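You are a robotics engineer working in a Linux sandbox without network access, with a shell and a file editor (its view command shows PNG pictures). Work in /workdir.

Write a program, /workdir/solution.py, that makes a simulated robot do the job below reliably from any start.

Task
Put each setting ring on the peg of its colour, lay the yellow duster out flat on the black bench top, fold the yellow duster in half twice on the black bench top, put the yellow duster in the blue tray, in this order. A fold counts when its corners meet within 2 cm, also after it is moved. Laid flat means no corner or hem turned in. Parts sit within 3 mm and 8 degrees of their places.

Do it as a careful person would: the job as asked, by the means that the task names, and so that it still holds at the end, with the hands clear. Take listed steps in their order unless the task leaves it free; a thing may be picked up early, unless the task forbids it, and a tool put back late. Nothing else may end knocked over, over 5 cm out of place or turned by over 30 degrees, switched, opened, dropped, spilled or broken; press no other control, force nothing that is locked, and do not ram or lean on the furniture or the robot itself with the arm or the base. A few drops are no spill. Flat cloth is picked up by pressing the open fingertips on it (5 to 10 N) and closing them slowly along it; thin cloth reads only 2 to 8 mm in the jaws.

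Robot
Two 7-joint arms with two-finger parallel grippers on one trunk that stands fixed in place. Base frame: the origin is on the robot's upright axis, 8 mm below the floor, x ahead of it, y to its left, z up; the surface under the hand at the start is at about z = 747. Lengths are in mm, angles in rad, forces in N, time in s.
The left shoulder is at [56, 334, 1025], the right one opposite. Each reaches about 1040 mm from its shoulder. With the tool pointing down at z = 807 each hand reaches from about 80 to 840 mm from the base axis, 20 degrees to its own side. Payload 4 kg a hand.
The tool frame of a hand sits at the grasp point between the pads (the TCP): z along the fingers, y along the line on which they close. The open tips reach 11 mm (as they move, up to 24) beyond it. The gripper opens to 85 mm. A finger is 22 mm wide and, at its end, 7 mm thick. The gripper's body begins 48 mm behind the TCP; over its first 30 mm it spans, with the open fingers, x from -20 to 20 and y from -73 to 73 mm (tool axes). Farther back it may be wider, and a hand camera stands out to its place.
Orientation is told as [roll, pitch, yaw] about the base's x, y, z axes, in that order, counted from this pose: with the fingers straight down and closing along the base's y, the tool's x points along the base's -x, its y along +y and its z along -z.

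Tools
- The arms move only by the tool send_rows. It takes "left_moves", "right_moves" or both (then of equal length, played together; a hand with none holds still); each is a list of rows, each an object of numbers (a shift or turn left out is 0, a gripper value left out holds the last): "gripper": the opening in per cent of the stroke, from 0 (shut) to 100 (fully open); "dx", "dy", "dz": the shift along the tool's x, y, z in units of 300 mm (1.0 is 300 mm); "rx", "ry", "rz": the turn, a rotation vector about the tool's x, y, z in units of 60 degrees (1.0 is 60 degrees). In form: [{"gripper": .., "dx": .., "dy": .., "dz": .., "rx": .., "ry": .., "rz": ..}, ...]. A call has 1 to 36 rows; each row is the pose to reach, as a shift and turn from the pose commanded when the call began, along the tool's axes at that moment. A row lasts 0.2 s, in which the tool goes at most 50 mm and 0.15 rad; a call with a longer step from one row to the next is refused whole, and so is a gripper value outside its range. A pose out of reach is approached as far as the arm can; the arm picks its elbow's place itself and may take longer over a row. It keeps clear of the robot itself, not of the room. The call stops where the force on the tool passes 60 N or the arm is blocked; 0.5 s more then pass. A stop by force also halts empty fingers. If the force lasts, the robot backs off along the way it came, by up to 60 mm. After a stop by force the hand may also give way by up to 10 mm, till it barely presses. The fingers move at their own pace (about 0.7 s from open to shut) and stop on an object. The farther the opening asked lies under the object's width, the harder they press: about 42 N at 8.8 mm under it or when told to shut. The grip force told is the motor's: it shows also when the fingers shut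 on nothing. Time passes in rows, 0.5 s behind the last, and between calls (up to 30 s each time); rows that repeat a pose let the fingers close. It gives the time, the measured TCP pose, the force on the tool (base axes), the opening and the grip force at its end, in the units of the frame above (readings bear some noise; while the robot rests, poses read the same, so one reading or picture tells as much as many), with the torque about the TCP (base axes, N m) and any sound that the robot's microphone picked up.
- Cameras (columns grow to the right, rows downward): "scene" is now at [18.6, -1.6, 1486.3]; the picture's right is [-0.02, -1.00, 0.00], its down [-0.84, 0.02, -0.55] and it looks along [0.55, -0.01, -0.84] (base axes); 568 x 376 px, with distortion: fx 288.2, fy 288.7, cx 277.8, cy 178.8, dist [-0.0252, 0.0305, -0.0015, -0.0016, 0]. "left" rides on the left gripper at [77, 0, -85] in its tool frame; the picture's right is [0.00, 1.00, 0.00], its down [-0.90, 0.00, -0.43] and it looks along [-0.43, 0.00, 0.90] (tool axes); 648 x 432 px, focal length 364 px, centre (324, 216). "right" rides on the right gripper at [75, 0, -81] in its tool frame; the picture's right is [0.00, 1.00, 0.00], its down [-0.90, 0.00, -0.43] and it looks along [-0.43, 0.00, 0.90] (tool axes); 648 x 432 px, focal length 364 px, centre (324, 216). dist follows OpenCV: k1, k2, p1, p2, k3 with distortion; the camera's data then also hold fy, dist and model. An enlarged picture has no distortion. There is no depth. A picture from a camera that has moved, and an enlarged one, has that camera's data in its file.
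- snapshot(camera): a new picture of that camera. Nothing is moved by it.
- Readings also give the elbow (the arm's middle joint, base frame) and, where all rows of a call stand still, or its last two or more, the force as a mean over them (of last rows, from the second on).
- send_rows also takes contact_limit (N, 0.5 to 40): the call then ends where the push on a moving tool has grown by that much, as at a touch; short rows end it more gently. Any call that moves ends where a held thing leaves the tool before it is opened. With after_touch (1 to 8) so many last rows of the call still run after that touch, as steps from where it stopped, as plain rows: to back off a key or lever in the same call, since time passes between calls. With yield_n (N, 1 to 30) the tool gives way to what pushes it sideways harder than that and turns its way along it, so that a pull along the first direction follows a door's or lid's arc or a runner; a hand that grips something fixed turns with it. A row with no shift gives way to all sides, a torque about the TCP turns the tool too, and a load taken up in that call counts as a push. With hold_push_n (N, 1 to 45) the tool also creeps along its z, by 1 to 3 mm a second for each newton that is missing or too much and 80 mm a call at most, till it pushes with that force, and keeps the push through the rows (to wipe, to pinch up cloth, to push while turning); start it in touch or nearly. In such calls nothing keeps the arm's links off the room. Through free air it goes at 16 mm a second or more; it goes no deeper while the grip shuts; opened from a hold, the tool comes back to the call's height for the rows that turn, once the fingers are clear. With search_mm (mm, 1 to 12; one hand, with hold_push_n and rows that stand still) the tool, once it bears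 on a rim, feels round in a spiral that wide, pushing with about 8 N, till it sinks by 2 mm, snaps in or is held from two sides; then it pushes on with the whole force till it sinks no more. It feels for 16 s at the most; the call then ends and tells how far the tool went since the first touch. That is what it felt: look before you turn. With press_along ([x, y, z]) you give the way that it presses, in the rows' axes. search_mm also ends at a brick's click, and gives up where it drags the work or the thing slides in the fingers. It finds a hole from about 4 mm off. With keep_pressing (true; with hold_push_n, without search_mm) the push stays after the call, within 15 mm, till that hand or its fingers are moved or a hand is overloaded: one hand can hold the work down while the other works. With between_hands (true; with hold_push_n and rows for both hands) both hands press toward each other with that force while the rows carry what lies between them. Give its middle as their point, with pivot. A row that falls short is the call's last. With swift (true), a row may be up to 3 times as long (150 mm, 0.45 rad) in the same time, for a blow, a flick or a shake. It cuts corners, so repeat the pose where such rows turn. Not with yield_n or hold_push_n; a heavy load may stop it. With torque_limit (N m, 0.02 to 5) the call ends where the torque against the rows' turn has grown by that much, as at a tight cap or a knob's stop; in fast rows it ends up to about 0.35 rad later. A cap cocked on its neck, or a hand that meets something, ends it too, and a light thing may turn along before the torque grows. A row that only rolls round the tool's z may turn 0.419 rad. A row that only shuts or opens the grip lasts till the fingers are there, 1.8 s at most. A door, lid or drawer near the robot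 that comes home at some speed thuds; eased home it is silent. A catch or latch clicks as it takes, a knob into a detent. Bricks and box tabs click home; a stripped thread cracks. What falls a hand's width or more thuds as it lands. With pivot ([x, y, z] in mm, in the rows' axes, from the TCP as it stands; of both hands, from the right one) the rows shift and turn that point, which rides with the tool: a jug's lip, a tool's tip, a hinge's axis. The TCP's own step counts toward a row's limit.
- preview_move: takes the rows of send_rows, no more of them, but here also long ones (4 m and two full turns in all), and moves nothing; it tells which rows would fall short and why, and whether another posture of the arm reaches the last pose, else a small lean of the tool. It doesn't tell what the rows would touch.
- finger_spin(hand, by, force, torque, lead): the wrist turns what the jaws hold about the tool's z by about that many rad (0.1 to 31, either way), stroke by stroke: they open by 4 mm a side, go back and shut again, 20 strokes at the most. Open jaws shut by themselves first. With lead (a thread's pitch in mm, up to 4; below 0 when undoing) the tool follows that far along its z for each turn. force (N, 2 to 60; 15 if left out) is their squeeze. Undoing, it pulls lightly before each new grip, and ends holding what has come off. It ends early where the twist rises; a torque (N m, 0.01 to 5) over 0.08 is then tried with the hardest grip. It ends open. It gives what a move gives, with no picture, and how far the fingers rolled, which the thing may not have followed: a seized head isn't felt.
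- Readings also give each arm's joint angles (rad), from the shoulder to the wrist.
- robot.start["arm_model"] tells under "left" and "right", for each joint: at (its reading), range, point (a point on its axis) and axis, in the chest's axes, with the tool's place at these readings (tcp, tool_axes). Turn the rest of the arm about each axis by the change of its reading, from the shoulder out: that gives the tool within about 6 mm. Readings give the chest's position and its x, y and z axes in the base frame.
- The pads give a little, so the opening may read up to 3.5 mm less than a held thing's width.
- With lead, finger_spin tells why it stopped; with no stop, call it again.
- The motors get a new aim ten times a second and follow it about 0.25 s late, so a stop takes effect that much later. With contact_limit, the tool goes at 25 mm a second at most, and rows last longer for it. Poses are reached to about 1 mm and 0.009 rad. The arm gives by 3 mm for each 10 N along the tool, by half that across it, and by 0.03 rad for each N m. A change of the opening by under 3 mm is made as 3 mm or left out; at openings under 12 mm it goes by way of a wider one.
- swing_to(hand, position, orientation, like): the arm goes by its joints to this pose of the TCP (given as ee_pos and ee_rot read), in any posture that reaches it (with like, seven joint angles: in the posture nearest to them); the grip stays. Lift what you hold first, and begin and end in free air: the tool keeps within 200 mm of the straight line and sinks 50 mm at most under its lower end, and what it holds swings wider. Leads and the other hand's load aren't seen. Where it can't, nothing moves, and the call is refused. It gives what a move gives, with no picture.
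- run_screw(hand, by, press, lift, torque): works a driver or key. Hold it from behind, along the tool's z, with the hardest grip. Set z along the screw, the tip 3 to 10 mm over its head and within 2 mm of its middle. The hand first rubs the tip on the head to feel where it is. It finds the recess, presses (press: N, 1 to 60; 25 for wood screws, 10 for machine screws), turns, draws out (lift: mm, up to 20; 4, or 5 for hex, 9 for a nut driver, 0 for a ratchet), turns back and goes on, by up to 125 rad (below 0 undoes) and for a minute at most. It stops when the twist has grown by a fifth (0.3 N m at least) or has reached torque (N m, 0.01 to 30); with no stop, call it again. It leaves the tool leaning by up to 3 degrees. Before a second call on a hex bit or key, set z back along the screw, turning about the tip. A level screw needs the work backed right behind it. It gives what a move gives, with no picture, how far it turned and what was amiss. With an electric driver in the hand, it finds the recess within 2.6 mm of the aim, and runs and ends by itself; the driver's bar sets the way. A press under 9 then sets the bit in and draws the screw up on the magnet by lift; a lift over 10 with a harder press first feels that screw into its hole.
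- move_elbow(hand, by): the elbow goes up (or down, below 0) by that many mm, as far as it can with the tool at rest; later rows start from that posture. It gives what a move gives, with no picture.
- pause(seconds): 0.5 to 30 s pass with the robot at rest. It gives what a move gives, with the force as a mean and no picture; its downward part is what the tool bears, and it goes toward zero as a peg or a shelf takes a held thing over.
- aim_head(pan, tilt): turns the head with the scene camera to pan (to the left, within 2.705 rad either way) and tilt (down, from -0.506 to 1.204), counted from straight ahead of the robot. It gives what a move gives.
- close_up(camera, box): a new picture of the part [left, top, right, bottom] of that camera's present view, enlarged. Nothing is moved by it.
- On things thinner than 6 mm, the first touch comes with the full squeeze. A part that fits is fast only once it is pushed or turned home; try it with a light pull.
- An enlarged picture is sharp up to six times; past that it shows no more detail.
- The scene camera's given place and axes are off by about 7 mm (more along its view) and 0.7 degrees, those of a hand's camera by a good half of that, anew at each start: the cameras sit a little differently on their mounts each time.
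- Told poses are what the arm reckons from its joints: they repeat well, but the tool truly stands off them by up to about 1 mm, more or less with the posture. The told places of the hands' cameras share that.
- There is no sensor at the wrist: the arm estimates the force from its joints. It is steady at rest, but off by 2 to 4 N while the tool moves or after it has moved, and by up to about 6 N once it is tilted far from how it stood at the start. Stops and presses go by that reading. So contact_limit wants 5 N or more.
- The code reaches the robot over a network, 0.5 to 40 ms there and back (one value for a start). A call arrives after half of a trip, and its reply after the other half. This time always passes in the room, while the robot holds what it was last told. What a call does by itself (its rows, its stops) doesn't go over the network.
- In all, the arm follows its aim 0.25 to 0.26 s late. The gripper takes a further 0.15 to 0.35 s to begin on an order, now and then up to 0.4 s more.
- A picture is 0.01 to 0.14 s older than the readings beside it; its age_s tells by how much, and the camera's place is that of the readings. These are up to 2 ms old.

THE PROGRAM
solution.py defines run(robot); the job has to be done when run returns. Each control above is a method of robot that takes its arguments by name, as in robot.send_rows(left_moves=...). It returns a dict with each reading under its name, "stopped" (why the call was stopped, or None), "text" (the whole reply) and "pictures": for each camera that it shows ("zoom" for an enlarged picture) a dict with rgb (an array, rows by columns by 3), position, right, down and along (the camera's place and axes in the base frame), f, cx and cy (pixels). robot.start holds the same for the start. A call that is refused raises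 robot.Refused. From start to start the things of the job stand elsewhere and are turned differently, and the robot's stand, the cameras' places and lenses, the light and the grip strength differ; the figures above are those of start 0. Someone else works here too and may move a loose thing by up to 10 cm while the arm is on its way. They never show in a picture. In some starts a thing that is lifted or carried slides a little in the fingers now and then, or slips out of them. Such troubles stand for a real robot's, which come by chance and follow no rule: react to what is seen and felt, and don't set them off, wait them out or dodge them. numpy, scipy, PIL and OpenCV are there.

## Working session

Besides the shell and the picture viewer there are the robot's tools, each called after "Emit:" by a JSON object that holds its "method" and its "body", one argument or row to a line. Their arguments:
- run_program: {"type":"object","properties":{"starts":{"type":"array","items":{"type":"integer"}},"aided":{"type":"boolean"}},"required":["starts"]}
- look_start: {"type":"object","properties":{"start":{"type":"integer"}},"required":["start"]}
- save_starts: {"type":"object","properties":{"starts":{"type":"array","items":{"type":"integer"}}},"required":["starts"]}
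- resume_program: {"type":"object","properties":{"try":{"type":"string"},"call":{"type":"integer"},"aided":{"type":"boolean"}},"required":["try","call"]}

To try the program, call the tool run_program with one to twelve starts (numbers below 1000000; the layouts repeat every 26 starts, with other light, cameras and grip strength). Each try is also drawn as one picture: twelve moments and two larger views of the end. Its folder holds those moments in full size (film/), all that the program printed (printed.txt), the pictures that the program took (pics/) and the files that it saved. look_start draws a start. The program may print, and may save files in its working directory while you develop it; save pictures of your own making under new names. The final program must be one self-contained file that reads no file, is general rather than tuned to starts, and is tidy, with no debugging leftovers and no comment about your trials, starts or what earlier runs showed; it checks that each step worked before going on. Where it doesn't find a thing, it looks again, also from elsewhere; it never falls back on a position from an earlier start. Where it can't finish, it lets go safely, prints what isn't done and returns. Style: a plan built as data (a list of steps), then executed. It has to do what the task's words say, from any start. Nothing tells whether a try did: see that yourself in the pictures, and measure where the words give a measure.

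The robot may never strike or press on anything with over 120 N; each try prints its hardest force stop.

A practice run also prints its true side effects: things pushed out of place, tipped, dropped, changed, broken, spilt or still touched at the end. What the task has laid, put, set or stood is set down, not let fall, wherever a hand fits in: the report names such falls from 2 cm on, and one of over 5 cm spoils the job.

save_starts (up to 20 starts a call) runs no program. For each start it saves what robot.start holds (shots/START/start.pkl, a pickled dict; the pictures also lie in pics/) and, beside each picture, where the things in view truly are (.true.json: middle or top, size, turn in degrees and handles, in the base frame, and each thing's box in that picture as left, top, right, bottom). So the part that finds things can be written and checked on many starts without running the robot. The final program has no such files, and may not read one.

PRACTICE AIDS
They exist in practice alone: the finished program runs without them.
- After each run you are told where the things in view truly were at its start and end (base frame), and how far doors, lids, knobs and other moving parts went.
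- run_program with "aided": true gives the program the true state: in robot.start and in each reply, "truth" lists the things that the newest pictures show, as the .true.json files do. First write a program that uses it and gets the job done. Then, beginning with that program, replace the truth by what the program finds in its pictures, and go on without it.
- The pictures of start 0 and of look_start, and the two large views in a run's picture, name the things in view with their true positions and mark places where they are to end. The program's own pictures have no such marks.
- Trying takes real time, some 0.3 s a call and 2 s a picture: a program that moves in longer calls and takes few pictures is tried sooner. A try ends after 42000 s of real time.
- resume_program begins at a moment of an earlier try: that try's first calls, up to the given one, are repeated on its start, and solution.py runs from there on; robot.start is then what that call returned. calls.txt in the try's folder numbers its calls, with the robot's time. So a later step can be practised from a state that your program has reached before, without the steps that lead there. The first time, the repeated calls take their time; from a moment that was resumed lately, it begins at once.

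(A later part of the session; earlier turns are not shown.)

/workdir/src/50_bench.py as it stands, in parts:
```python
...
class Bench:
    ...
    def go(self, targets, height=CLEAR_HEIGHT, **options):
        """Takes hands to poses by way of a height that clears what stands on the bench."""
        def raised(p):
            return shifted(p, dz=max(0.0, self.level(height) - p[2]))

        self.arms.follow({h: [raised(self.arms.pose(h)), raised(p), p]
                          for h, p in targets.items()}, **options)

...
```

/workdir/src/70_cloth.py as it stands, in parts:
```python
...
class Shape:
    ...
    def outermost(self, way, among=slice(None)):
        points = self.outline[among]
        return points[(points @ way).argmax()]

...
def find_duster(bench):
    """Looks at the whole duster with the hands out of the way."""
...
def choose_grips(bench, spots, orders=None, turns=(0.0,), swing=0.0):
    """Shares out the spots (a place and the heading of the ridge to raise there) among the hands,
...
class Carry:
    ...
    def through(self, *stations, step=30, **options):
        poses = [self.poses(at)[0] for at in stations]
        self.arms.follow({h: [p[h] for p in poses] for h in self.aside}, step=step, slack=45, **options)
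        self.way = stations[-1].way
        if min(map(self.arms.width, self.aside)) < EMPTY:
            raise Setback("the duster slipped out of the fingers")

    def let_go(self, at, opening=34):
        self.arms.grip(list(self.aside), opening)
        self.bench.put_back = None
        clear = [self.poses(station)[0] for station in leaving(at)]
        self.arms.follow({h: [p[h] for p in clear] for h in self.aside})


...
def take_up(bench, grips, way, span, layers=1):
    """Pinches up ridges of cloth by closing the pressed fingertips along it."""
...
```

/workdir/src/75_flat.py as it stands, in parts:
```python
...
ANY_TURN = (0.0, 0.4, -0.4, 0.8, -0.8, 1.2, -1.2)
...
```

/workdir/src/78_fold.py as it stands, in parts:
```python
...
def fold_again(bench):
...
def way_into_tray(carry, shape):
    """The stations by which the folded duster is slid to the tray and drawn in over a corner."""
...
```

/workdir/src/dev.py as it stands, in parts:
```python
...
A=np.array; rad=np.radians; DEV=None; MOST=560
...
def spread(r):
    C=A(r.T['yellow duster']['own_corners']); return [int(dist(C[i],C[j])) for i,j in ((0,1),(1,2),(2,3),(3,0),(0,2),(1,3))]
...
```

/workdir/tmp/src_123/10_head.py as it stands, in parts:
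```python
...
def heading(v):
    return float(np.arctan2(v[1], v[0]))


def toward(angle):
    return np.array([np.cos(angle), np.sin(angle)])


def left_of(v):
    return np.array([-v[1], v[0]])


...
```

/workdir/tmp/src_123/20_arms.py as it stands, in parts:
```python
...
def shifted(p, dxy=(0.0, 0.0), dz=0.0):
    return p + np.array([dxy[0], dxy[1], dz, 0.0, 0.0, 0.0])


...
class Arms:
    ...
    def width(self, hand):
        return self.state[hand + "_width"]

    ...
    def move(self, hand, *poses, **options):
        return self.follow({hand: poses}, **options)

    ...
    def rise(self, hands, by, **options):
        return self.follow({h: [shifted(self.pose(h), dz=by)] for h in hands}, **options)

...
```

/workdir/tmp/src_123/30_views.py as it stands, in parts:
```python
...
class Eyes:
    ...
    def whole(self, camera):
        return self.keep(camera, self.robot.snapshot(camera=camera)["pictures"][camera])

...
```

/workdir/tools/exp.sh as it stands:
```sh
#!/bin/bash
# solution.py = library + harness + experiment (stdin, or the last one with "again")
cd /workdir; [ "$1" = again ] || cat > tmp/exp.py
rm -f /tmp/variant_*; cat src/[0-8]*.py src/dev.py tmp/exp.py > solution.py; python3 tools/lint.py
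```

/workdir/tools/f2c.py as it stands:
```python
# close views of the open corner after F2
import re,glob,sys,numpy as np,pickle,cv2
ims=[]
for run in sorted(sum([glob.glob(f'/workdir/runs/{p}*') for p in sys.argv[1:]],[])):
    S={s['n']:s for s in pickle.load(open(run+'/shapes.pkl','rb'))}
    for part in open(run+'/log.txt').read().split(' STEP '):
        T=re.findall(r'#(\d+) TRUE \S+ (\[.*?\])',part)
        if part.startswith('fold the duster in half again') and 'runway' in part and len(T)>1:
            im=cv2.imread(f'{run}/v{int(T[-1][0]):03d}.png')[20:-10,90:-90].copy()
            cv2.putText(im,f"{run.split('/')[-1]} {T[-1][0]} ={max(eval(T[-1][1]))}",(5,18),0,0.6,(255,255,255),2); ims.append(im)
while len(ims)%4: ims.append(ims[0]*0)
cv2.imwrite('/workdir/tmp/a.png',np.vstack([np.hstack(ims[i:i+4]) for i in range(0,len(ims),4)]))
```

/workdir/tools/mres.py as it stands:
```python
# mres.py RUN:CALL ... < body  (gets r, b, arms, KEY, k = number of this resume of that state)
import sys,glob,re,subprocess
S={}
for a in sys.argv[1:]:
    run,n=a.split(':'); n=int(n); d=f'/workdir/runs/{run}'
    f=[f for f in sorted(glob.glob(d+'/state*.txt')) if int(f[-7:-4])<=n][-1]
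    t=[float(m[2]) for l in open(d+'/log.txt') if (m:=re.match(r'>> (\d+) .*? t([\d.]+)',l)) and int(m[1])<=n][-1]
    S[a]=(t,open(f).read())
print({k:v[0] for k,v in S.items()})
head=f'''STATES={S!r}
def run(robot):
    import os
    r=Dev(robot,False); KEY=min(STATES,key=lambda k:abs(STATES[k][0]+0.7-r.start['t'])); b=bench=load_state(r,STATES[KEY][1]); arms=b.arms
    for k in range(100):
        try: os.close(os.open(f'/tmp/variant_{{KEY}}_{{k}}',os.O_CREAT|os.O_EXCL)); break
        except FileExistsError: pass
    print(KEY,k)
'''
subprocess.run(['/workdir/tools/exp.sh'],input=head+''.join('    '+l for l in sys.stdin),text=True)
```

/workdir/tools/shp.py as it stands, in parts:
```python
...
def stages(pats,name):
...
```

Emit:
{"method": "run_program", "body": {
  "starts": [131,132,133,134,140,141,142,143,144,145,161,162],
  "aided": true
}}

```text
start 131: the program ran to its end; ended at 675 s after 350 calls; force stops 0; side effects: none; picture: runs/149_start131/film.png
truly, at the start (base frame, mm): wooden peg stand middle [647.0, 88.0, 763.0], turned -159.0 degrees; white-banded setting ring middle [449.0, 249.0, 751.0], turned -54.0 degrees; blue-banded setting ring middle [354.0, 320.0, 751.0], turned 133.0 degrees; green-banded setting ring middle [613.0, 334.0, 751.0], turned -107.0 degrees; red-banded setting ring middle [864.0, 133.0, 751.0], turned 12.0 degrees; yellow duster middle [693.0, -189.0, 766.0], its own corners [[619.0, -131.0, 745.0], [582.0, -246.0, 745.0], [770.0, -194.0, 746.0], [721.0, -86.0, 745.0]], 23% lying open; black bench top top [629.0, -133.0, 744.0], turned -92.0 degrees; tray top [598.0, -478.0, 748.0], turned -122.0 degrees; orange rubber stop middle [548.0, 596.0, 752.0], turned -92.0 degrees; brass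 thumb nut middle [613.0, 593.0, 752.0], turned -92.0 degrees; brass thumb nut middle [678.0, 591.0, 752.0], turned -92.0 degrees; blue tray middle [598.0, -478.0, 756.0], turned -122.0 degrees; brass thumb nut middle [420.0, 651.0, 752.0], turned -92.0 degrees; black clamp bar middle [646.0, 657.0, 749.0], turned -93.0 degrees
truly, at the end (base frame, mm): wooden peg stand middle [645.0, 89.0, 763.0], turned -159.0 degrees; white-banded setting ring middle [725.0, 119.0, 769.0], turned -53.0 degrees; blue-banded setting ring middle [678.0, 101.0, 769.0], turned 81.0 degrees; green-banded setting ring middle [627.0, 82.0, 769.0], turned -126.0 degrees; red-banded setting ring middle [570.0, 60.0, 769.0], turned 3.0 degrees; yellow duster middle [589.0, -479.0, 753.0], its own corners [[558.0, -359.0, 752.0], [555.0, -364.0, 753.0], [544.0, -373.0, 756.0], [548.0, -378.0, 756.0]], 26% lying open; black bench top top [629.0, -133.0, 744.0], turned -92.0 degrees; tray top [598.0, -478.0, 748.0], turned -122.0 degrees; brass thumb nut middle [420.0, 651.0, 752.0], turned -92.0 degrees; blue tray middle [598.0, -478.0, 756.0], turned -122.0 degrees; blue push knob middle [418.0, 721.0, 757.0], turned -92.0 degrees; brass thumb nut middle [613.0, 593.0, 752.0], turned -92.0 degrees
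# 47 Could not put the white ring on its peg this time: the white ring has shifted in the fingers
All steps are done.
[5, 14, 6, 21, 20, 15]

start 132: the program ran to its end; ended at 396 s after 225 calls; force stops 0; side effects: none; picture: runs/149_start132/film.png
truly, at the start (base frame, mm): wooden peg stand middle [708.0, 314.0, 764.0], turned 77.0 degrees; white-banded setting ring middle [381.0, 311.0, 752.0], turned 66.0 degrees; blue-banded setting ring middle [580.0, 163.0, 752.0], turned 99.0 degrees; green-banded setting ring middle [480.0, 262.0, 752.0], turned 164.0 degrees; red-banded setting ring middle [471.0, 157.0, 752.0], turned 156.0 degrees; yellow duster middle [744.0, 46.0, 769.0], its own corners [[683.0, 96.0, 749.0], [650.0, -27.0, 746.0], [785.0, 75.0, 818.0], [795.0, 161.0, 746.0]], 22% lying open; black bench top top [672.0, -27.0, 745.0], turned -86.0 degrees; tray top [607.0, -284.0, 749.0], turned -85.0 degrees; blue tray middle [607.0, -284.0, 758.0], turned -85.0 degrees; orange rubber stop middle [507.0, 687.0, 754.0], turned -86.0 degrees; brass thumb nut middle [572.0, 692.0, 753.0], turned -86.0 degrees; brass thumb nut middle [637.0, 697.0, 753.0], turned -86.0 degrees
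truly, at the end (base frame, mm): wooden peg stand middle [707.0, 311.0, 764.0], turned 77.0 degrees; white-banded setting ring middle [688.0, 228.0, 770.0], turned 111.0 degrees; blue-banded setting ring middle [699.0, 276.0, 770.0], turned 158.0 degrees; green-banded setting ring middle [711.0, 331.0, 770.0], turned -152.0 degrees; red-banded setting ring middle [725.0, 389.0, 770.0], turned -147.0 degrees; yellow duster middle [612.0, -281.0, 754.0], its own corners [[526.0, -198.0, 752.0], [523.0, -203.0, 752.0], [519.0, -204.0, 756.0], [521.0, -203.0, 757.0]], 25% lying open; black bench top top [672.0, -27.0, 745.0], turned -86.0 degrees; tray top [607.0, -284.0, 749.0], turned -85.0 degrees; blue tray middle [607.0, -284.0, 758.0], turned -85.0 degrees; brass thumb nut middle [374.0, 727.0, 753.0], turned -86.0 degrees; orange rubber stop middle [507.0, 687.0, 754.0], turned -86.0 degrees
All steps are done.
[5, 5, 2, 8, 10, 5]

start 133: the program ran to its end; ended at 424 s after 239 calls; force stops 0; side effects: none; picture: runs/149_start133/film.png
truly, at the start (base frame, mm): wooden peg stand middle [649.0, 282.0, 763.0], turned 119.0 degrees; white-banded setting ring middle [493.0, 508.0, 751.0], turned 89.0 degrees; blue-banded setting ring middle [476.0, 345.0, 751.0], turned 65.0 degrees; green-banded setting ring middle [618.0, 474.0, 751.0], turned 40.0 degrees; red-banded setting ring middle [414.0, 344.0, 751.0], turned 134.0 degrees; yellow duster middle [741.0, -23.0, 766.0], its own corners [[682.0, 19.0, 745.0], [662.0, -119.0, 745.0], [776.0, 4.0, 805.0], [758.0, 110.0, 745.0]], 20% lying open; black bench top top [639.0, 21.0, 744.0], turned -92.0 degrees; tray top [576.0, -284.0, 748.0], turned -91.0 degrees; orange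 rubber stop middle [553.0, 749.0, 753.0], turned -92.0 degrees; brass thumb nut middle [618.0, 747.0, 752.0], turned -92.0 degrees; blue tray middle [576.0, -284.0, 757.0], turned -91.0 degrees; brass thumb nut middle [683.0, 745.0, 752.0], turned -92.0 degrees
truly, at the end (base frame, mm): wooden peg stand middle [647.0, 284.0, 763.0], turned 120.0 degrees; white-banded setting ring middle [689.0, 210.0, 769.0], turned 45.0 degrees; blue-banded setting ring middle [664.0, 253.0, 769.0], turned -20.0 degrees; green-banded setting ring middle [637.0, 301.0, 769.0], turned 6.0 degrees; red-banded setting ring middle [607.0, 353.0, 769.0], turned 117.0 degrees; yellow duster middle [577.0, -286.0, 753.0], its own corners [[493.0, -196.0, 749.0], [494.0, -199.0, 751.0], [489.0, -201.0, 756.0], [504.0, -200.0, 755.0]], 25% lying open; black bench top top [639.0, 21.0, 744.0], turned -92.0 degrees; tray top [576.0, -284.0, 748.0], turned -91.0 degrees; blue tray middle [576.0, -284.0, 757.0], turned -91.0 degrees
# 61 Could not put the blue ring on its peg this time: stopped in row 8 (left hand): the held thing left the tool; the commanded pose is now the measured one
All steps are done.
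[3, 7, 15, 13, 9, 10]

start 134: the program ran to its end; ended at 591 s after 298 calls; force stops 0; side effects: none; picture: runs/149_start134/film.png
truly, at the start (base frame, mm): wooden peg stand middle [756.0, 307.0, 756.0], turned -103.0 degrees; white-banded setting ring middle [636.0, 167.0, 744.0], turned 34.0 degrees; blue-banded setting ring middle [582.0, 121.0, 744.0], turned -87.0 degrees; green-banded setting ring middle [509.0, 41.0, 744.0], turned 97.0 degrees; red-banded setting ring middle [538.0, 317.0, 744.0], turned -87.0 degrees; yellow duster middle [734.0, -12.0, 759.0], its own corners [[618.0, 13.0, 738.0], [682.0, -128.0, 738.0], [766.0, 18.0, 794.0], [691.0, 137.0, 759.0]], 22% lying open; black bench top top [691.0, -23.0, 737.0], turned -84.0 degrees; tray top [611.0, -299.0, 741.0], turned -86.0 degrees; blue tray middle [611.0, -299.0, 750.0], turned -86.0 degrees
truly, at the end (base frame, mm): wooden peg stand middle [756.0, 308.0, 756.0], turned -103.0 degrees; white-banded setting ring middle [776.0, 390.0, 762.0], turned 95.0 degrees; blue-banded setting ring middle [765.0, 342.0, 762.0], turned -24.0 degrees; green-banded setting ring middle [752.0, 288.0, 762.0], turned 166.0 degrees; red-banded setting ring middle [737.0, 230.0, 762.0], turned -53.0 degrees; yellow duster middle [619.0, -289.0, 746.0], its own corners [[534.0, -207.0, 752.0], [542.0, -198.0, 742.0], [533.0, -203.0, 745.0], [534.0, -208.0, 750.0]], 26% lying open; black bench top top [691.0, -23.0, 737.0], turned -84.0 degrees; tray top [611.0, -299.0, 741.0], turned -86.0 degrees; blue tray middle [611.0, -299.0, 750.0], turned -86.0 degrees; brass thumb nut middle [376.0, 724.0, 745.0], turned -84.0 degrees; orange rubber stop middle [510.0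, 687.0, 746.0], turned -84.0 degrees
All steps are done.
[15, 10, 7, 2, 8, 15]

start 140: the program ran to its end; ended at 436 s after 260 calls; force stops 0; side effects: none; picture: runs/149_start140/film.png
truly, at the start (base frame, mm): wooden peg stand middle [558.0, 244.0, 759.0], turned -180.0 degrees; white-banded setting ring middle [577.0, 385.0, 747.0], turned -27.0 degrees; blue-banded setting ring middle [492.0, 14.0, 747.0], turned 60.0 degrees; green-banded setting ring middle [714.0, 307.0, 747.0], turned -79.0 degrees; red-banded setting ring middle [550.0, 140.0, 747.0], turned 39.0 degrees; yellow duster middle [778.0, -69.0, 760.0], its own corners [[692.0, -46.0, 741.0], [706.0, -173.0, 741.0], [837.0, -49.0, 786.0], [783.0, 42.0, 746.0]], 23% lying open; black bench top top [635.0, -117.0, 740.0], turned -94.0 degrees; tray top [637.0, -435.0, 744.0], turned -96.0 degrees
truly, at the end (base frame, mm): wooden peg stand middle [557.0, 244.0, 759.0], turned -180.0 degrees; white-banded setting ring middle [642.0, 245.0, 765.0], turned -42.0 degrees; blue-banded setting ring middle [591.0, 244.0, 765.0], turned 87.0 degrees; green-banded setting ring middle [537.0, 244.0, 765.0], turned -81.0 degrees; red-banded setting ring middle [476.0, 244.0, 765.0], turned 49.0 degrees; yellow duster middle [643.0, -424.0, 750.0], its own corners [[571.0, -328.0, 745.0], [569.0, -332.0, 746.0], [564.0, -331.0, 750.0], [572.0, -333.0, 751.0]], 25% lying open; black bench top top [635.0, -117.0, 740.0], turned -94.0 degrees; tray top [637.0, -435.0, 744.0], turned -96.0 degrees; brass thumb nut middle [454.0, 673.0, 748.0], turned -94.0 degrees; blue tray middle [637.0, -435.0, 752.0], turned -96.0 degrees
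All steps are done.
[4, 6, 8, 7, 9, 5]

start 141: the program ran to its end; ended at 382 s after 226 calls; force stops 0; side effects: none; picture: runs/149_start141/film.png
truly, at the start (base frame, mm): wooden peg stand middle [682.0, 263.0, 762.0], turned 68.0 degrees; white-banded setting ring middle [506.0, 71.0, 750.0], turned 10.0 degrees; blue-banded setting ring middle [537.0, -95.0, 750.0], turned 19.0 degrees; green-banded setting ring middle [564.0, 229.0, 750.0], turned 72.0 degrees; red-banded setting ring middle [603.0, 61.0, 750.0], turned -93.0 degrees; yellow duster middle [796.0, -115.0, 762.0], its own corners [[716.0, -72.0, 744.0], [719.0, -225.0, 744.0], [886.0, -114.0, 744.0], [744.0, -24.0, 744.0]], 27% lying open; black bench top top [647.0, -167.0, 743.0], turned -95.0 degrees; tray top [555.0, -392.0, 747.0], turned -100.0 degrees; blue tray middle [555.0, -392.0, 755.0], turned -100.0 degrees
truly, at the end (base frame, mm): wooden peg stand middle [679.0, 262.0, 762.0], turned 69.0 degrees; white-banded setting ring middle [648.0, 182.0, 768.0], turned 71.0 degrees; blue-banded setting ring middle [666.0, 229.0, 768.0], turned 93.0 degrees; green-banded setting ring middle [687.0, 280.0, 768.0], turned 106.0 degrees; red-banded setting ring middle [708.0, 336.0, 768.0], turned -43.0 degrees; yellow duster middle [555.0, -396.0, 754.0], its own corners [[490.0, -290.0, 748.0], [491.0, -294.0, 750.0], [486.0, -299.0, 757.0], [502.0, -302.0, 755.0]], 24% lying open; black bench top top [647.0, -167.0, 743.0], turned -95.0 degrees; tray top [555.0, -392.0, 747.0], turned -100.0 degrees; blue tray middle [555.0, -392.0, 755.0], turned -100.0 degrees; brass thumb nut middle [481.0, 627.0, 751.0], turned -95.0 degrees; orange rubber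 stop middle [606.0, 565.0, 751.0], turned -95.0 degrees; blue push knob middle [483.0, 697.0, 756.0], turned -95.0 degrees
All steps are done.
[4, 9, 16, 18, 13, 14]

start 142: the program ran to its end; ended at 422 s after 237 calls; force stops 0; side effects: none; picture: runs/149_start142/film.png
truly, at the start (base frame, mm): wooden peg stand middle [757.0, 388.0, 757.0], turned -76.0 degrees; white-banded setting ring middle [715.0, 201.0, 745.0], turned -180.0 degrees; blue-banded setting ring middle [571.0, 363.0, 745.0], turned -45.0 degrees; green-banded setting ring middle [647.0, 349.0, 745.0], turned 65.0 degrees; red-banded setting ring middle [567.0, 270.0, 745.0], turned 100.0 degrees; yellow duster middle [695.0, -7.0, 754.0], its own corners [[616.0, 29.0, 745.0], [589.0, -94.0, 739.0], [783.0, -16.0, 739.0], [684.0, 111.0, 748.0]], 31% lying open; black bench top top [639.0, 17.0, 738.0], turned -88.0 degrees; tray top [721.0, -356.0, 742.0], turned -85.0 degrees
truly, at the end (base frame, mm): wooden peg stand middle [756.0, 388.0, 757.0], turned -76.0 degrees; white-banded setting ring middle [735.0, 471.0, 763.0], turned 151.0 degrees; blue-banded setting ring middle [747.0, 423.0, 763.0], turned -86.0 degrees; green-banded setting ring middle [761.0, 369.0, 763.0], turned 27.0 degrees; red-banded setting ring middle [776.0, 311.0, 763.0], turned 77.0 degrees; yellow duster middle [723.0, -352.0, 747.0], its own corners [[631.0, -274.0, 743.0], [631.0, -282.0, 744.0], [628.0, -276.0, 751.0], [635.0, -280.0, 758.0]], 25% lying open; black bench top top [639.0, 17.0, 738.0], turned -88.0 degrees; tray top [721.0, -356.0, 742.0], turned -85.0 degrees
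All steps are done.
[8, 9, 10, 16, 8, 14]

start 143: the program crashed; ended at 1277 s after 561 calls; force stops 0; side effects: none; picture: runs/149_start143/film.png
truly, at the start (base frame, mm): wooden peg stand middle [698.0, 140.0, 761.0], turned -162.0 degrees; white-banded setting ring middle [560.0, 312.0, 749.0], turned 52.0 degrees; blue-banded setting ring middle [517.0, 112.0, 749.0], turned 46.0 degrees; green-banded setting ring middle [679.0, 366.0, 749.0], turned 80.0 degrees; red-banded setting ring middle [490.0, 339.0, 749.0], turned -130.0 degrees; yellow duster middle [702.0, -101.0, 760.0], its own corners [[639.0, -11.0, 743.0], [596.0, -147.0, 743.0], [782.0, -119.0, 744.0], [683.0, 5.0, 743.0]], 24% lying open; black bench top top [643.0, -55.0, 742.0], turned -94.0 degrees; tray top [621.0, -309.0, 746.0], turned -96.0 degrees; blue tray middle [621.0, -309.0, 754.0], turned -96.0 degrees
truly, at the end (base frame, mm): wooden peg stand middle [697.0, 140.0, 761.0], turned -162.0 degrees; white-banded setting ring middle [778.0, 167.0, 767.0], turned 38.0 degrees; blue-banded setting ring middle [730.0, 151.0, 767.0], turned 56.0 degrees; green-banded setting ring middle [678.0, 134.0, 767.0], turned 59.0 degrees; red-banded setting ring middle [621.0, 115.0, 767.0], turned -151.0 degrees; yellow duster middle [471.0, 330.0, 746.0], its own corners [[556.0, 182.0, 748.0], [551.0, 507.0, 754.0], [291.0, 492.0, 748.0], [331.0, 144.0, 755.0]], 80% lying open; black bench top top [643.0, -55.0, 742.0], turned -94.0 degrees; tray top [621.0, -309.0, 746.0], turned -96.0 degrees; blue tray middle [621.0, -309.0, 754.0], turned -96.0 degrees
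# 40 Could not put the white ring on its peg this time: the white ring is no longer where it was seen
# 251 Could not fold the duster in half again this time: the corners of the second fold do not meet
# 309 Could not lay the duster out flat this time: the fingers did not catch the cloth
# 320 Could not lay the duster out flat this time: the duster slipped out of the fingers
# 452 Could not fold the duster in half again this time: the corners of the second fold do not meet
# 463 Could not lay the duster out flat this time: the duster slipped out of the fingers
# 475 Could not lay the duster out flat this time: the fingers did not catch the cloth
dev guard

start 144: the program ran to its end; ended at 430 s after 249 calls; force stops 0; side effects: none; picture: runs/149_start144/film.png
truly, at the start (base frame, mm): wooden peg stand middle [782.0, 269.0, 759.0], turned -66.0 degrees; white-banded setting ring middle [505.0, 34.0, 747.0], turned -17.0 degrees; blue-banded setting ring middle [599.0, 357.0, 747.0], turned 52.0 degrees; green-banded setting ring middle [665.0, 415.0, 747.0], turned 0.0 degrees; red-banded setting ring middle [473.0, 92.0, 747.0], turned -71.0 degrees; yellow duster middle [704.0, -37.0, 758.0], its own corners [[630.0, -11.0, 741.0], [610.0, -136.0, 741.0], [755.0, -22.0, 741.0], [707.0, 117.0, 746.0]], 27% lying open; black bench top top [645.0, -54.0, 740.0], turned -86.0 degrees; tray top [741.0, -383.0, 744.0], turned -81.0 degrees; blue tray middle [741.0, -383.0, 753.0], turned -81.0 degrees
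truly, at the end (base frame, mm): wooden peg stand middle [782.0, 269.0, 759.0], turned -66.0 degrees; white-banded setting ring middle [747.0, 347.0, 765.0], turned -10.0 degrees; blue-banded setting ring middle [767.0, 301.0, 765.0], turned 24.0 degrees; green-banded setting ring middle [790.0, 251.0, 765.0], turned -32.0 degrees; red-banded setting ring middle [813.0, 196.0, 765.0], turned -62.0 degrees; yellow duster middle [751.0, -375.0, 750.0], its own corners [[656.0, -306.0, 751.0], [653.0, -309.0, 750.0], [652.0, -303.0, 750.0], [657.0, -301.0, 748.0]], 25% lying open; black bench top top [645.0, -54.0, 740.0], turned -86.0 degrees; tray top [741.0, -383.0, 744.0], turned -81.0 degrees; brass thumb nut middle [357.0, 704.0, 748.0], turned -86.0 degrees; orange rubber stop middle [489.0, 662.0, 749.0], turned -86.0 degrees; brass thumb nut middle [554.0, 666.0, 748.0], turned -86.0 degrees
All steps are done.
[4, 6, 5, 5, 5, 9]

start 145: the program ran to its end; ended at 497 s after 278 calls; force stops 0; side effects: none; picture: runs/149_start145/film.png
truly, at the start (base frame, mm): wooden peg stand middle [697.0, 156.0, 767.0], turned -121.0 degrees; white-banded setting ring middle [588.0, 272.0, 755.0], turned -135.0 degrees; blue-banded setting ring middle [775.0, 367.0, 755.0], turned 157.0 degrees; green-banded setting ring middle [689.0, 320.0, 755.0], turned -107.0 degrees; red-banded setting ring middle [486.0, 267.0, 755.0], turned 147.0 degrees; yellow duster middle [761.0, -96.0, 771.0], its own corners [[685.0, -15.0, 749.0], [666.0, -175.0, 749.0], [821.0, -80.0, 780.0], [776.0, 17.0, 749.0]], 20% lying open; black bench top top [712.0, -90.0, 748.0], turned -94.0 degrees; tray top [717.0, -410.0, 752.0], turned -88.0 degrees
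truly, at the end (base frame, mm): wooden peg stand middle [697.0, 156.0, 767.0], turned -121.0 degrees; white-banded setting ring middle [741.0, 229.0, 773.0], turned -104.0 degrees; blue-banded setting ring middle [715.0, 187.0, 773.0], turned 164.0 degrees; green-banded setting ring middle [687.0, 139.0, 773.0], turned -88.0 degrees; red-banded setting ring middle [655.0, 88.0, 773.0], turned 167.0 degrees; yellow duster middle [714.0, -419.0, 759.0], its own corners [[617.0, -350.0, 755.0], [619.0, -352.0, 758.0], [622.0, -348.0, 759.0], [621.0, -345.0, 755.0]], 24% lying open; black bench top top [712.0, -90.0, 748.0], turned -94.0 degrees; tray top [717.0, -410.0, 752.0], turned -88.0 degrees
All steps are done.
[4, 5, 5, 6, 6, 7]

start 161: the program ran to its end; ended at 781 s after 382 calls; force stops 0; side effects: none; picture: runs/149_start161/film.png
truly, at the start (base frame, mm): wooden peg stand middle [687.0, 196.0, 759.0], turned 122.0 degrees; white-banded setting ring middle [386.0, 174.0, 747.0], turned -158.0 degrees; blue-banded setting ring middle [613.0, -3.0, 747.0], turned -176.0 degrees; green-banded setting ring middle [560.0, 192.0, 747.0], turned -94.0 degrees; red-banded setting ring middle [574.0, 353.0, 747.0], turned 134.0 degrees; yellow duster middle [712.0, -58.0, 759.0], its own corners [[628.0, -46.0, 742.0], [660.0, -179.0, 741.0], [759.0, -29.0, 741.0], [649.0, 37.0, 741.0]], 25% lying open; black bench top top [658.0, -97.0, 740.0], turned -88.0 degrees; tray top [694.0, -447.0, 744.0], turned -123.0 degrees; blue tray middle [694.0, -447.0, 753.0], turned -123.0 degrees
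truly, at the end (base frame, mm): wooden peg stand middle [687.0, 196.0, 759.0], turned 122.0 degrees; white-banded setting ring middle [733.0, 124.0, 765.0], turned -155.0 degrees; blue-banded setting ring middle [706.0, 166.0, 765.0], turned -171.0 degrees; green-banded setting ring middle [676.0, 213.0, 765.0], turned -96.0 degrees; red-banded setting ring middle [644.0, 264.0, 765.0], turned 120.0 degrees; yellow duster middle [708.0, -444.0, 751.0], its own corners [[684.0, -324.0, 745.0], [700.0, -330.0, 754.0], [701.0, -326.0, 757.0], [697.0, -325.0, 749.0]], 25% lying open; black bench top top [658.0, -97.0, 740.0], turned -88.0 degrees; tray top [694.0, -447.0, 744.0], turned -123.0 degrees; brass thumb nut middle [397.0, 671.0, 748.0], turned -88.0 degrees; orange rubber stop middle [528.0, 625.0, 749.0], turned -88.0 degrees; blue push knob middle [390.0, 741.0, 753.0], turned -88.0 degrees
# 133 Could not lay the duster out flat this time: stopped in row 18 (left hand): the held thing left the tool; the commanded pose is now the measured one
# 170 Could not lay the duster out flat this time: the fingers did not catch the cloth
# 180 Could not lay the duster out flat this time: the fingers did not catch the cloth
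All steps are done.
[19, 5, 9, 13, 20, 7]

start 162: the program ran to its end; ended at 455 s after 254 calls; force stops 0; side effects: none; picture: runs/149_start162/film.png
truly, at the start (base frame, mm): wooden peg stand middle [615.0, 225.0, 753.0], turned -57.0 degrees; white-banded setting ring middle [784.0, 464.0, 741.0], turned 170.0 degrees; blue-banded setting ring middle [593.0, 458.0, 741.0], turned 163.0 degrees; green-banded setting ring middle [483.0, 218.0, 741.0], turned -155.0 degrees; red-banded setting ring middle [539.0, 424.0, 741.0], turned 0.0 degrees; yellow duster middle [652.0, -13.0, 758.0], its own corners [[585.0, 2.0, 735.0], [597.0, -118.0, 735.0], [722.0, -19.0, 735.0], [618.0, 112.0, 737.0]], 19% lying open; black bench top top [641.0, 14.0, 734.0], turned -92.0 degrees; tray top [628.0, -373.0, 738.0], turned -94.0 degrees; orange rubber stop middle [557.0, 742.0, 742.0], turned -92.0 degrees; blue tray middle [628.0, -373.0, 746.0], turned -94.0 degrees; brass thumb nut middle [622.0, 740.0, 742.0], turned -92.0 degrees; brass thumb nut middle [687.0, 738.0, 742.0], turned -92.0 degrees
truly, at the end (base frame, mm): wooden peg stand middle [615.0, 225.0, 753.0], turned -57.0 degrees; white-banded setting ring middle [569.0, 297.0, 759.0], turned 139.0 degrees; blue-banded setting ring middle [596.0, 254.0, 759.0], turned 131.0 degrees; green-banded setting ring middle [626.0, 208.0, 759.0], turned -159.0 degrees; red-banded setting ring middle [658.0, 158.0, 759.0], turned -26.0 degrees; yellow duster middle [634.0, -374.0, 742.0], its own corners [[551.0, -288.0, 744.0], [550.0, -291.0, 743.0], [547.0, -286.0, 741.0], [557.0, -283.0, 739.0]], 25% lying open; black bench top top [641.0, 14.0, 734.0], turned -92.0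 degrees; tray top [628.0, -373.0, 738.0], turned -94.0 degrees; blue tray middle [628.0, -373.0, 746.0], turned -94.0 degrees
All steps are done.
[3, 6, 10, 9, 5, 11]
```

```bash
cd /workdir && export PYTHONPATH=$PYTHONPATH:tools && cp -r src tmp/src_149; python3 tools/lay.py 149; python3 tools/aim2.py 149 | cut -c1-110; grep -h -E ' ear ' runs/149*/log.txt | wc -l; for s in 131 161 141 142; do echo $s; grep -E ' (meet|ear) ' runs/149_start$s/log.txt | tr '\n' ' '; done; python3 tools/f2c.py 149_start131 149_start161 149_start143; python3 - <<'E'
import cv2,glob,numpy as np
a=cv2.imread('tmp/a.png'); b=np.hstack([cv2.imread(sorted(glob.glob(f'runs/149_start{s}/v*.png'))[-1])[20:-10,90:-90] for s in (131,141,142,161)])
cv2.imwrite('tmp/a.png',np.vstack([a,b]))
E
```

```text
49/131 n1 [5.3, 4.8]  pre  -5,  5   7,  2 | F2  -8,  9 -11, 11  -2,  6 = 16 | [8.5]  T  -1, 21  -6, 19  -1,  6 = 22
49/132 n1 [4.4, 6.5]  pre   1,  7   0,  5 | F2  -9,  1  -7,  5  -4,  6 = 10 | [4.0]  T  -5,  5  -7,  5  -3,  5 = 10
49/133 n1 [3.9, 4.4]  pre  -6,  1   1,  1 | F2  -1,  3  -5,  4   0,  3 =  9 | [4.4]  T  11,  4  -4,  5   1,  3 = 15
49/134 n1 [5.6, 10.1] pre   2,  7  -3,  5 | F2 -11,  3  -8,  9  -9,  5 = 13 | [3.6]  T  -8,  9  -8, 10  -9,  5 = 16
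49/140 n1 [4.0, 6.1]  pre  -4,  2   4,  2 | F2  -2,  4  -6,  3  -2,  6 = 10 | [4.5]  T   1,  5  -7,  4  -2,  4 =  9
49/141 n1 [4.1, 4.3]  pre  -9,  3   1,  4 | F2   1,  5  -7,  7  -1,  5 = 12 | [4.1]  T  14,  9  -2, 10   2,  4 = 18
49/142 n1 [6.0, 5.6]  pre   1,  0  -1,  6 | F2  -2,  3  -4,  0  -2,  8 = 15 | [4.4]  T   3,  6  -3,  2  -1,  8 = 17
49/143 n1 [10.0, 4.0] pre   3,  4   1,  2 | F2  -3, -5   0,  0 -17, 21 = 29
49/143 n1 [3.6, 7.2]  pre  17, 16  -1,  2 | F2  -4, -4   5,  7 -17, 13 = 29
49/144 n1 [4.4, 3.7]  pre   1,  6  -3,  4 | F2  -7, -4  -6,  3  -7, -2 = 10 | [3.7]  T  -2,  5  -5,  7  -5,  1 =  9
49/145 n1 [5.2, 4.3]  pre   2,  5  -3,  7 | F2  -9,  1  -7,  7  -6,  4 = 10 | [6.4]  T   1,  3  -3,  7  -5,  4 =  8
49/161 n1 [5.6, 3.6]  pre   1,  8  -2,  3 | F2  -1,-10   1, -1 -11,  9 = 23 | [3.1]  T   4, -1   5,  3 -12,  6 = 21
49/162 n1 [4.8, 4.5]  pre   3,  7  -4,  3 | F2  -4, -1  -6,  6  -9,  3 = 10 | [2.7]  T  -6,  5  -7,  8 -10,  3 = 11
mean  -5,  1  -6,  5  -5,  5 sd   4,  5   3,  4   4,  3 | transfer adds   6,  5   2,  2   1,  0 sd   4,  3   2,  2   1,  1
49/143 bites 0 [3.6, 7.2]  P [-181. -165.  177.  176.] aim in  -6.1 out   2.8 frame-true -5.4 len 359.69 drift
49/162 bites 0 [4.8, 4.5]  P [-177. -174.  183.  179.] aim in  -4.2 out  -0.6 frame-true -2.0 len 360.46 drift
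49/144 bites 0 [4.4, 3.7]  P [-176. -175.  181.  178.] aim in  -2.9 out  -0.8 frame-true -1.4 len 360.23 drift
49/134 bites 0 [5.6, 10.1] P [-178. -176.  178.  175.] aim in  -0.8 out   1.5 frame-true  1.3 len 359.58 drift
49/145 bites 0 [5.2, 4.3]  P [-178. -176.  177.  174.] aim in  -0.3 out   2.1 frame-true  0.8 len 360.03 drift
49/141 bites 0 [4.1, 4.3]  P [-171. -179.  179.  179.] aim in   0.4 out  -4.3 frame-true  2.0 len 361.63 drift
49/132 bites 0 [4.4, 6.5]  P [-180. -179.  177.  177.] aim in   0.6 out   1.5 frame-true  2.0 len 361.6 drift 
49/133 bites 0 [3.9, 4.4]  P [-172. -178.  177.  178.] aim in   0.7 out  -2.8 frame-true  2.4 len 360.11 drift
49/143 bites 0 [10.0, 4.0] P [-181. -178.  176.  177.] aim in   1.2 out   2.1 frame-true  1.7 len 360.77 drift
49/161 bites 0 [5.6, 3.6]  P [-180. -179.  176.  175.] aim in   1.3 out   2.6 frame-true  3.0 len 361.41 drift
49/142 bites 0 [6.0, 5.6]  P [-179. -178.  176.  174.] aim in   1.3 out   2.4 frame-true  2.9 len 360.49 drift
49/140 bites 0 [4.0, 6.1]  P [-174. -178.  176.  180.] aim in   1.4 out  -2.6 frame-true  3.1 len 361.26 drift
49/131 bites 0 [5.3, 4.8]  P [-179. -184.  171.  177.] aim in   6.6 out   0.7 frame-true  7.6 len 365.79 drift
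12
131
#298   meet 8.32 2.07 2.07 #312   meet 6.69 6.71 #319   meet 6.43 #345   meet 19.53 161
#264   ear [ 289.1 -202.9] 36.54 #271   ear [ 628.1 -195.9] 25.25 #305   ear [ 623.3 -200.9] 24.89 #312   ear [611.3 150.1] 25.58 #335   meet 5.96 3.35 2.07 #348   meet 14.87 15.57 #355   meet 15.54 #378   meet 17.25 141
#178   meet 10.18 2.88 6.56 #192   meet 8.66 7.56 #199   meet 7.56 #222   meet 20.42 142
#140   ear [265.1 236.1] 36.29 #190   meet 9.72 2.88 2.07 #203   meet 7.64 1.63 #210   meet 1.29 #233   meet 6.32 
```

View /workdir/tmp/a.png

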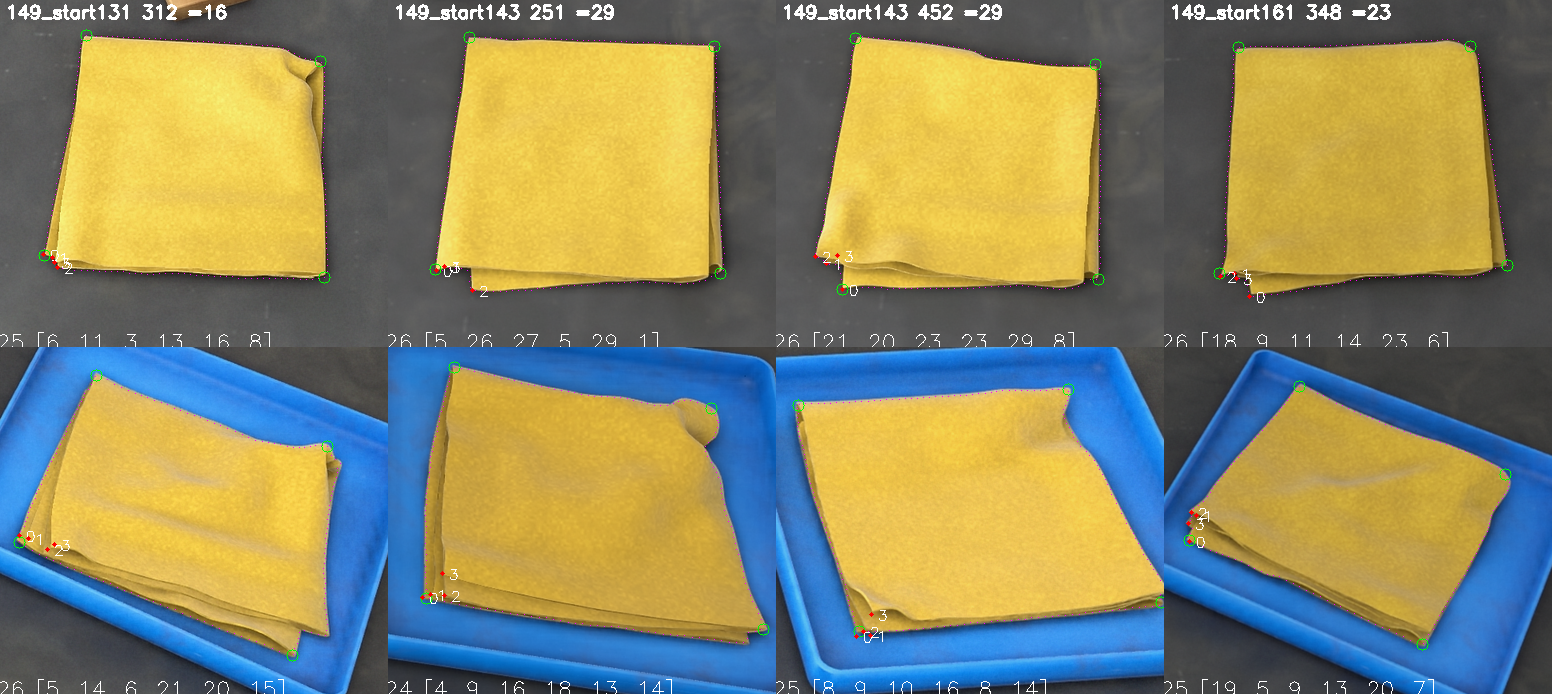

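```bash
cd /workdir && export PYTHONPATH=$PYTHONPATH:tools && cat > tools/meet.py <<'E'
import sys
from shp import *
def gp(s,pairs=None):
    C=np.array(s['truth']['own_corners'],float); return np.linalg.norm(C[:,None]-C,axis=2).max()
R=[]
for name,part,T,bottom in stages(sys.argv[1:],'fold the duster in half again'):
    m=re.findall(r'meet (\S+) (\S+)',part)
    if m and 'runway' in part: R.append((round(gp(T[-1])),round(float(m[-1][0])),round(float(m[-1][1]))))
print('F2 true/overhang/gap',' '.join('%d:%d/%d'%r for r in sorted(R)))
R=[]
for name,part,T,bottom in stages(sys.argv[1:],'put the duster'):
    m=re.findall(r'meet (\S+)',part)
    if len(m)>1: R.append((round(gp(T[-1])),round(float(m[-1])),name))
print('tray true/gap',' '.join('%d:%d(%s)'%r for r in sorted(R)))
R=[]
for name,part,T,bottom in stages(sys.argv[1:],'fold the duster in half\n'):
    m=re.findall(r'meet (\S+) (\S+) (\S+)',part)
    if m and 'runway' in part:
        C=np.array(T[-1]['truth']['own_corners'],float); D=np.linalg.norm(C[:,None]-C,axis=2)+np.eye(4)*999
        R.append((round(D.min(1).max()),round(float(m[-1][0])),round(max(map(float,m[-1][1:])))))
print('F1 true/overhang/gap',' '.join('%d:%d/%d'%r for r in sorted(R)))
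E
python3 tools/meet.py 078 089 123 143 149; cat src/30_views.py | sed -n '/^class Eyes/,$p' | head -70
```

```text
F2 true/overhang/gap 7:8/2 7:8/10 8:7/2 8:7/5 8:12/5 9:7/2 9:7/5 9:10/5 10:6/1 10:8/2 10:8/6 10:8/6 10:9/2 10:9/2 10:11/2 11:7/6 11:8/6 11:9/1 11:11/2 11:11/10 12:7/1 12:7/6 12:9/2 12:9/8 13:10/3 13:11/1 14:8/1 14:9/2 15:8/2 15:11/2 16:7/7 16:8/2 16:9/8 20:13/13 21:23/16 22:20/17 23:11/14 23:15/16 23:18/14 23:18/17 24:21/14 25:17/12 25:17/14 26:8/4 26:19/14 29:18/6 29:19/16 29:19/18 29:21/17 29:21/18 30:20/15 30:20/17 31:12/15 35:22/16 43:29/15 50:32/16 51:26/20 51:34/18
tray true/gap 8:11(078/62) 8:13(149/145) 9:9(078/64) 9:10(089/89) 9:10(149/140) 9:11(149/144) 10:5(149/132) 11:9(078/84) 11:10(089/92) 11:10(149/162) 11:11(078/59) 11:11(143/137) 12:4(143/139) 13:5(078/55) 13:5(143/138) 13:8(123/106) 13:8(143/136) 13:9(123/107) 14:7(143/130) 14:9(123/108) 14:17(089/83) 15:15(149/133) 16:11(149/134) 16:17(089/91) 16:24(123/119) 16:25(089/105) 17:6(149/142) 17:7(089/82) 17:17(078/61) 17:21(123/109) 18:20(149/141) 21:17(149/161) 21:18(089/78) 21:25(089/93) 22:20(149/131) 23:19(123/113) 24:14(078/65)
F1 true/overhang/gap 4:8/2 5:5/2 5:6/3 5:9/3 5:9/5 5:13/2 6:5/2 6:5/2 6:6/7 6:7/2 6:7/3 6:8/2 6:9/3 6:12/3 7:6/3 7:7/3 7:8/2 7:8/2 7:8/9 7:9/2 7:9/2 7:9/3 7:11/2 8:6/3 8:6/3 8:8/2 8:9/2 8:9/3 8:9/12 9:5/6 9:9/8 9:10/2 9:10/3 9:10/7 10:7/3 10:10/3 10:11/8 11:6/3 11:7/8 11:9/8 11:10/3 14:6/5 14:10/9 15:7/3 17:10/11 19:10/12 20:5/6 21:6/3 21:10/10 22:6/11 22:8/7 22:8/14 23:10/11 24:10/2 26:11/10 28:21/2 29:5/22 29:12/11 31:19/2 34:14/2 35:5/5 42:7/2 46:14/2 64:8/2
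class Eyes:
    """Takes pictures, and learns how each camera truly sits."""

    def __init__(self, robot, arms):
        self.robot, self.arms = robot, arms
        self.errors = {camera: np.zeros(6) for camera in ("scene", *HANDS)}
        self.last = {}
        for camera, picture in robot.start["pictures"].items():
            self.keep(camera, picture)

    def mount(self, camera):
        if camera == "scene":
            return np.zeros(3), np.eye(3)
        return self.arms.position(camera), self.arms.axes(camera)

    def keep(self, camera, picture):
        origin, mount = self.mount(camera)
        self.last[camera] = origin, View(picture, mount, self.errors[camera])
        return self.last[camera][1]

    def whole(self, camera):
        return self.keep(camera, self.robot.snapshot(camera=camera)["pictures"][camera])

    def close(self, camera, xy, z, half):
        """An enlarged view of everything within `half` mm of a point."""
        (origin, mount), (then, view) = self.mount(camera), self.last[camera]
        rim = np.array([[*p, z] for p in circle(xy, half)])
        rim = then + (rim - origin) @ mount @ view.mount.T
        at = np.array([view.pixels(p[:2], p[2]) for p in rim])
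        full = np.array(view.rgb.shape[1::-1])
        size = full * np.clip((np.ptp(at, axis=0) / full).max(), 1 / 6, 1)
        first = np.clip((at.min(axis=0) + at.max(axis=0) - size) / 2, 0, full - size)
        box = [int(round(v)) for v in (*first, *(first + size))]
        picture = self.robot.close_up(camera=camera, box=box)["pictures"]["zoom"]
        return View(picture, mount, self.errors[camera])

    def seat(self, hand):
        """A hand camera's place and its line of sight, in the tool's axes."""
        origin, view = self.last[hand]
        return view.mount.T @ (view.place - origin), view.mount.T @ view.axes[:, 2]

    def calibrate(self, camera, misfit, unknowns=()):
        """Sets the camera's error, and returns the unknowns, that make misfit(unknowns) least."""
        error = self.errors[camera]
        usual = np.repeat([7.0, 0.012] if camera == "scene" else [4.0, 0.007], 3)

        def residuals(guess):
            error[:] = guess[:6] * usual
            return np.r_[guess[:6], np.ravel(misfit(guess[6:])) / 0.5]

        best = least_squares(residuals, np.r_[error / usual, unknowns], loss="soft_l1").x
        residuals(best)
        return best[6:]
```

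```bash
cd /workdir && export PYTHONPATH=$PYTHONPATH:tools && cat > tmp/tray_exp.py <<'E'
fold_again(b)
def tell(tag):
    b.eyes.whole('scene'); C=A(r.T['yellow duster']['own_corners'],float)[order]; D=C[:3]-C[3]
    print(tag,np.c_[D[:,:2]@toward(b.crease),D[:,:2]@-left_of(toward(b.crease)),D[:,2]].round().astype(int).tolist(),max(spread(r)),arms.width('right'))
order=np.argsort(-A(r.T['yellow duster']['own_corners'])[:,2]); tell('F2')
shape=find_duster(b); back,span=V[k]; print(V[k])
corner = shape.outermost(toward(bench.crease - np.pi / 4)); way = heading(corner - shape.middle)
carry=take_up(bench, choose_grips(bench, [(corner - back * toward(way), way)], [['right']], (0.0, 0.3, -0.3)), way, span, 4); tell('pinch')
stations = way_into_tray(carry, shape)
for part in (stations[:2], stations[2:]):
    carry.through(*part, step=20); bench.crease = carry.way + np.pi / 4; tell('moved')
carry.let_go(stations[-1], 44); tell('free'); shape=find_duster(b)
corner = shape.outermost(toward(carry.way))
for d in (22,40,58):
    p=choose_grips(bench, [(corner - d * toward(carry.way), carry.way+np.pi/2)], [['right']],ANY_TURN)['right']
    b.go({'right':shifted(p,dz=35)},35 if d>22 else 115,opening=0); arms.move('right',shifted(p,dz=2),step=5,contact_limit=7); arms.rise(['right'],28); tell(f'pat{d}')
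find_duster(b)
E
{ echo "V=[(22,56),(16,44)]"; cat tmp/tray_exp.py; } | python3 tools/mres.py 143_start135:195
```

```text
{'143_start135:195': 334.4}
```

Emit:
{"method": "resume_program", "body": {
  "try": "143_start135",
  "call": 195,
  "aided": true
}}

```text
start 135: the program ran to its end; ended at 414 s after 50 calls; force stops 0; side effects: none; picture: runs/150_start135/film.png
truly, at the start (base frame, mm): wooden peg stand middle [687.0, 196.0, 763.0], turned 122.0 degrees; white-banded setting ring middle [386.0, 174.0, 751.0], turned -158.0 degrees; blue-banded setting ring middle [613.0, -3.0, 751.0], turned -176.0 degrees; green-banded setting ring middle [560.0, 192.0, 751.0], turned -94.0 degrees; red-banded setting ring middle [574.0, 353.0, 751.0], turned 134.0 degrees; yellow duster middle [712.0, -58.0, 762.0], its own corners [[628.0, -46.0, 745.0], [660.0, -179.0, 744.0], [759.0, -29.0, 744.0], [649.0, 37.0, 744.0]], 25% lying open; black bench top top [658.0, -97.0, 744.0], turned -88.0 degrees; tray top [694.0, -447.0, 748.0], turned -123.0 degrees; blue tray middle [694.0, -447.0, 756.0], turned -123.0 degrees
truly, at the end (base frame, mm): wooden peg stand middle [686.0, 197.0, 763.0], turned 122.0 degrees; white-banded setting ring middle [732.0, 125.0, 769.0], turned -155.0 degrees; blue-banded setting ring middle [705.0, 167.0, 769.0], turned -171.0 degrees; green-banded setting ring middle [675.0, 213.0, 769.0], turned -95.0 degrees; red-banded setting ring middle [644.0, 264.0, 769.0], turned 119.0 degrees; yellow duster middle [702.0, -443.0, 751.0], its own corners [[673.0, -330.0, 760.0], [667.0, -331.0, 756.0], [674.0, -325.0, 753.0], [680.0, -324.0, 748.0]], 27% lying open; black bench top top [658.0,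 -97.0, 744.0], turned -88.0 degrees; tray top [694.0, -447.0, 748.0], turned -123.0 degrees; brass thumb nut middle [397.0, 671.0, 752.0], turned -88.0 degrees; blue push knob middle [390.0, 741.0, 757.0], turned -88.0 degrees
143_start135:195 0
F2 [[-7, 5, 12], [-8, 13, 6], [-4, 4, 4]] 16 34.3
(22, 56)
pinch [[-6, 9, 10], [-8, 14, 6], [-4, 5, 3]] 17 3.1
moved [[-6, 9, 10], [-7, 14, 6], [-4, 5, 3]] 16 3.1
moved [[-5, 8, 10], [-8, 12, 6], [-5, 3, 4]] 15 2.9
free [[-3, 9, 12], [-7, 13, 8], [-5, 4, 5]] 16 43.9
pat22 [[-3, 9, 12], [-7, 13, 8], [-5, 4, 5]] 16 0.0
pat40 [[-3, 9, 12], [-7, 13, 8], [-5, 4, 5]] 16 0.0
pat58 [[-3, 9, 12], [-7, 13, 8], [-5, 4, 5]] 16 0.0
```

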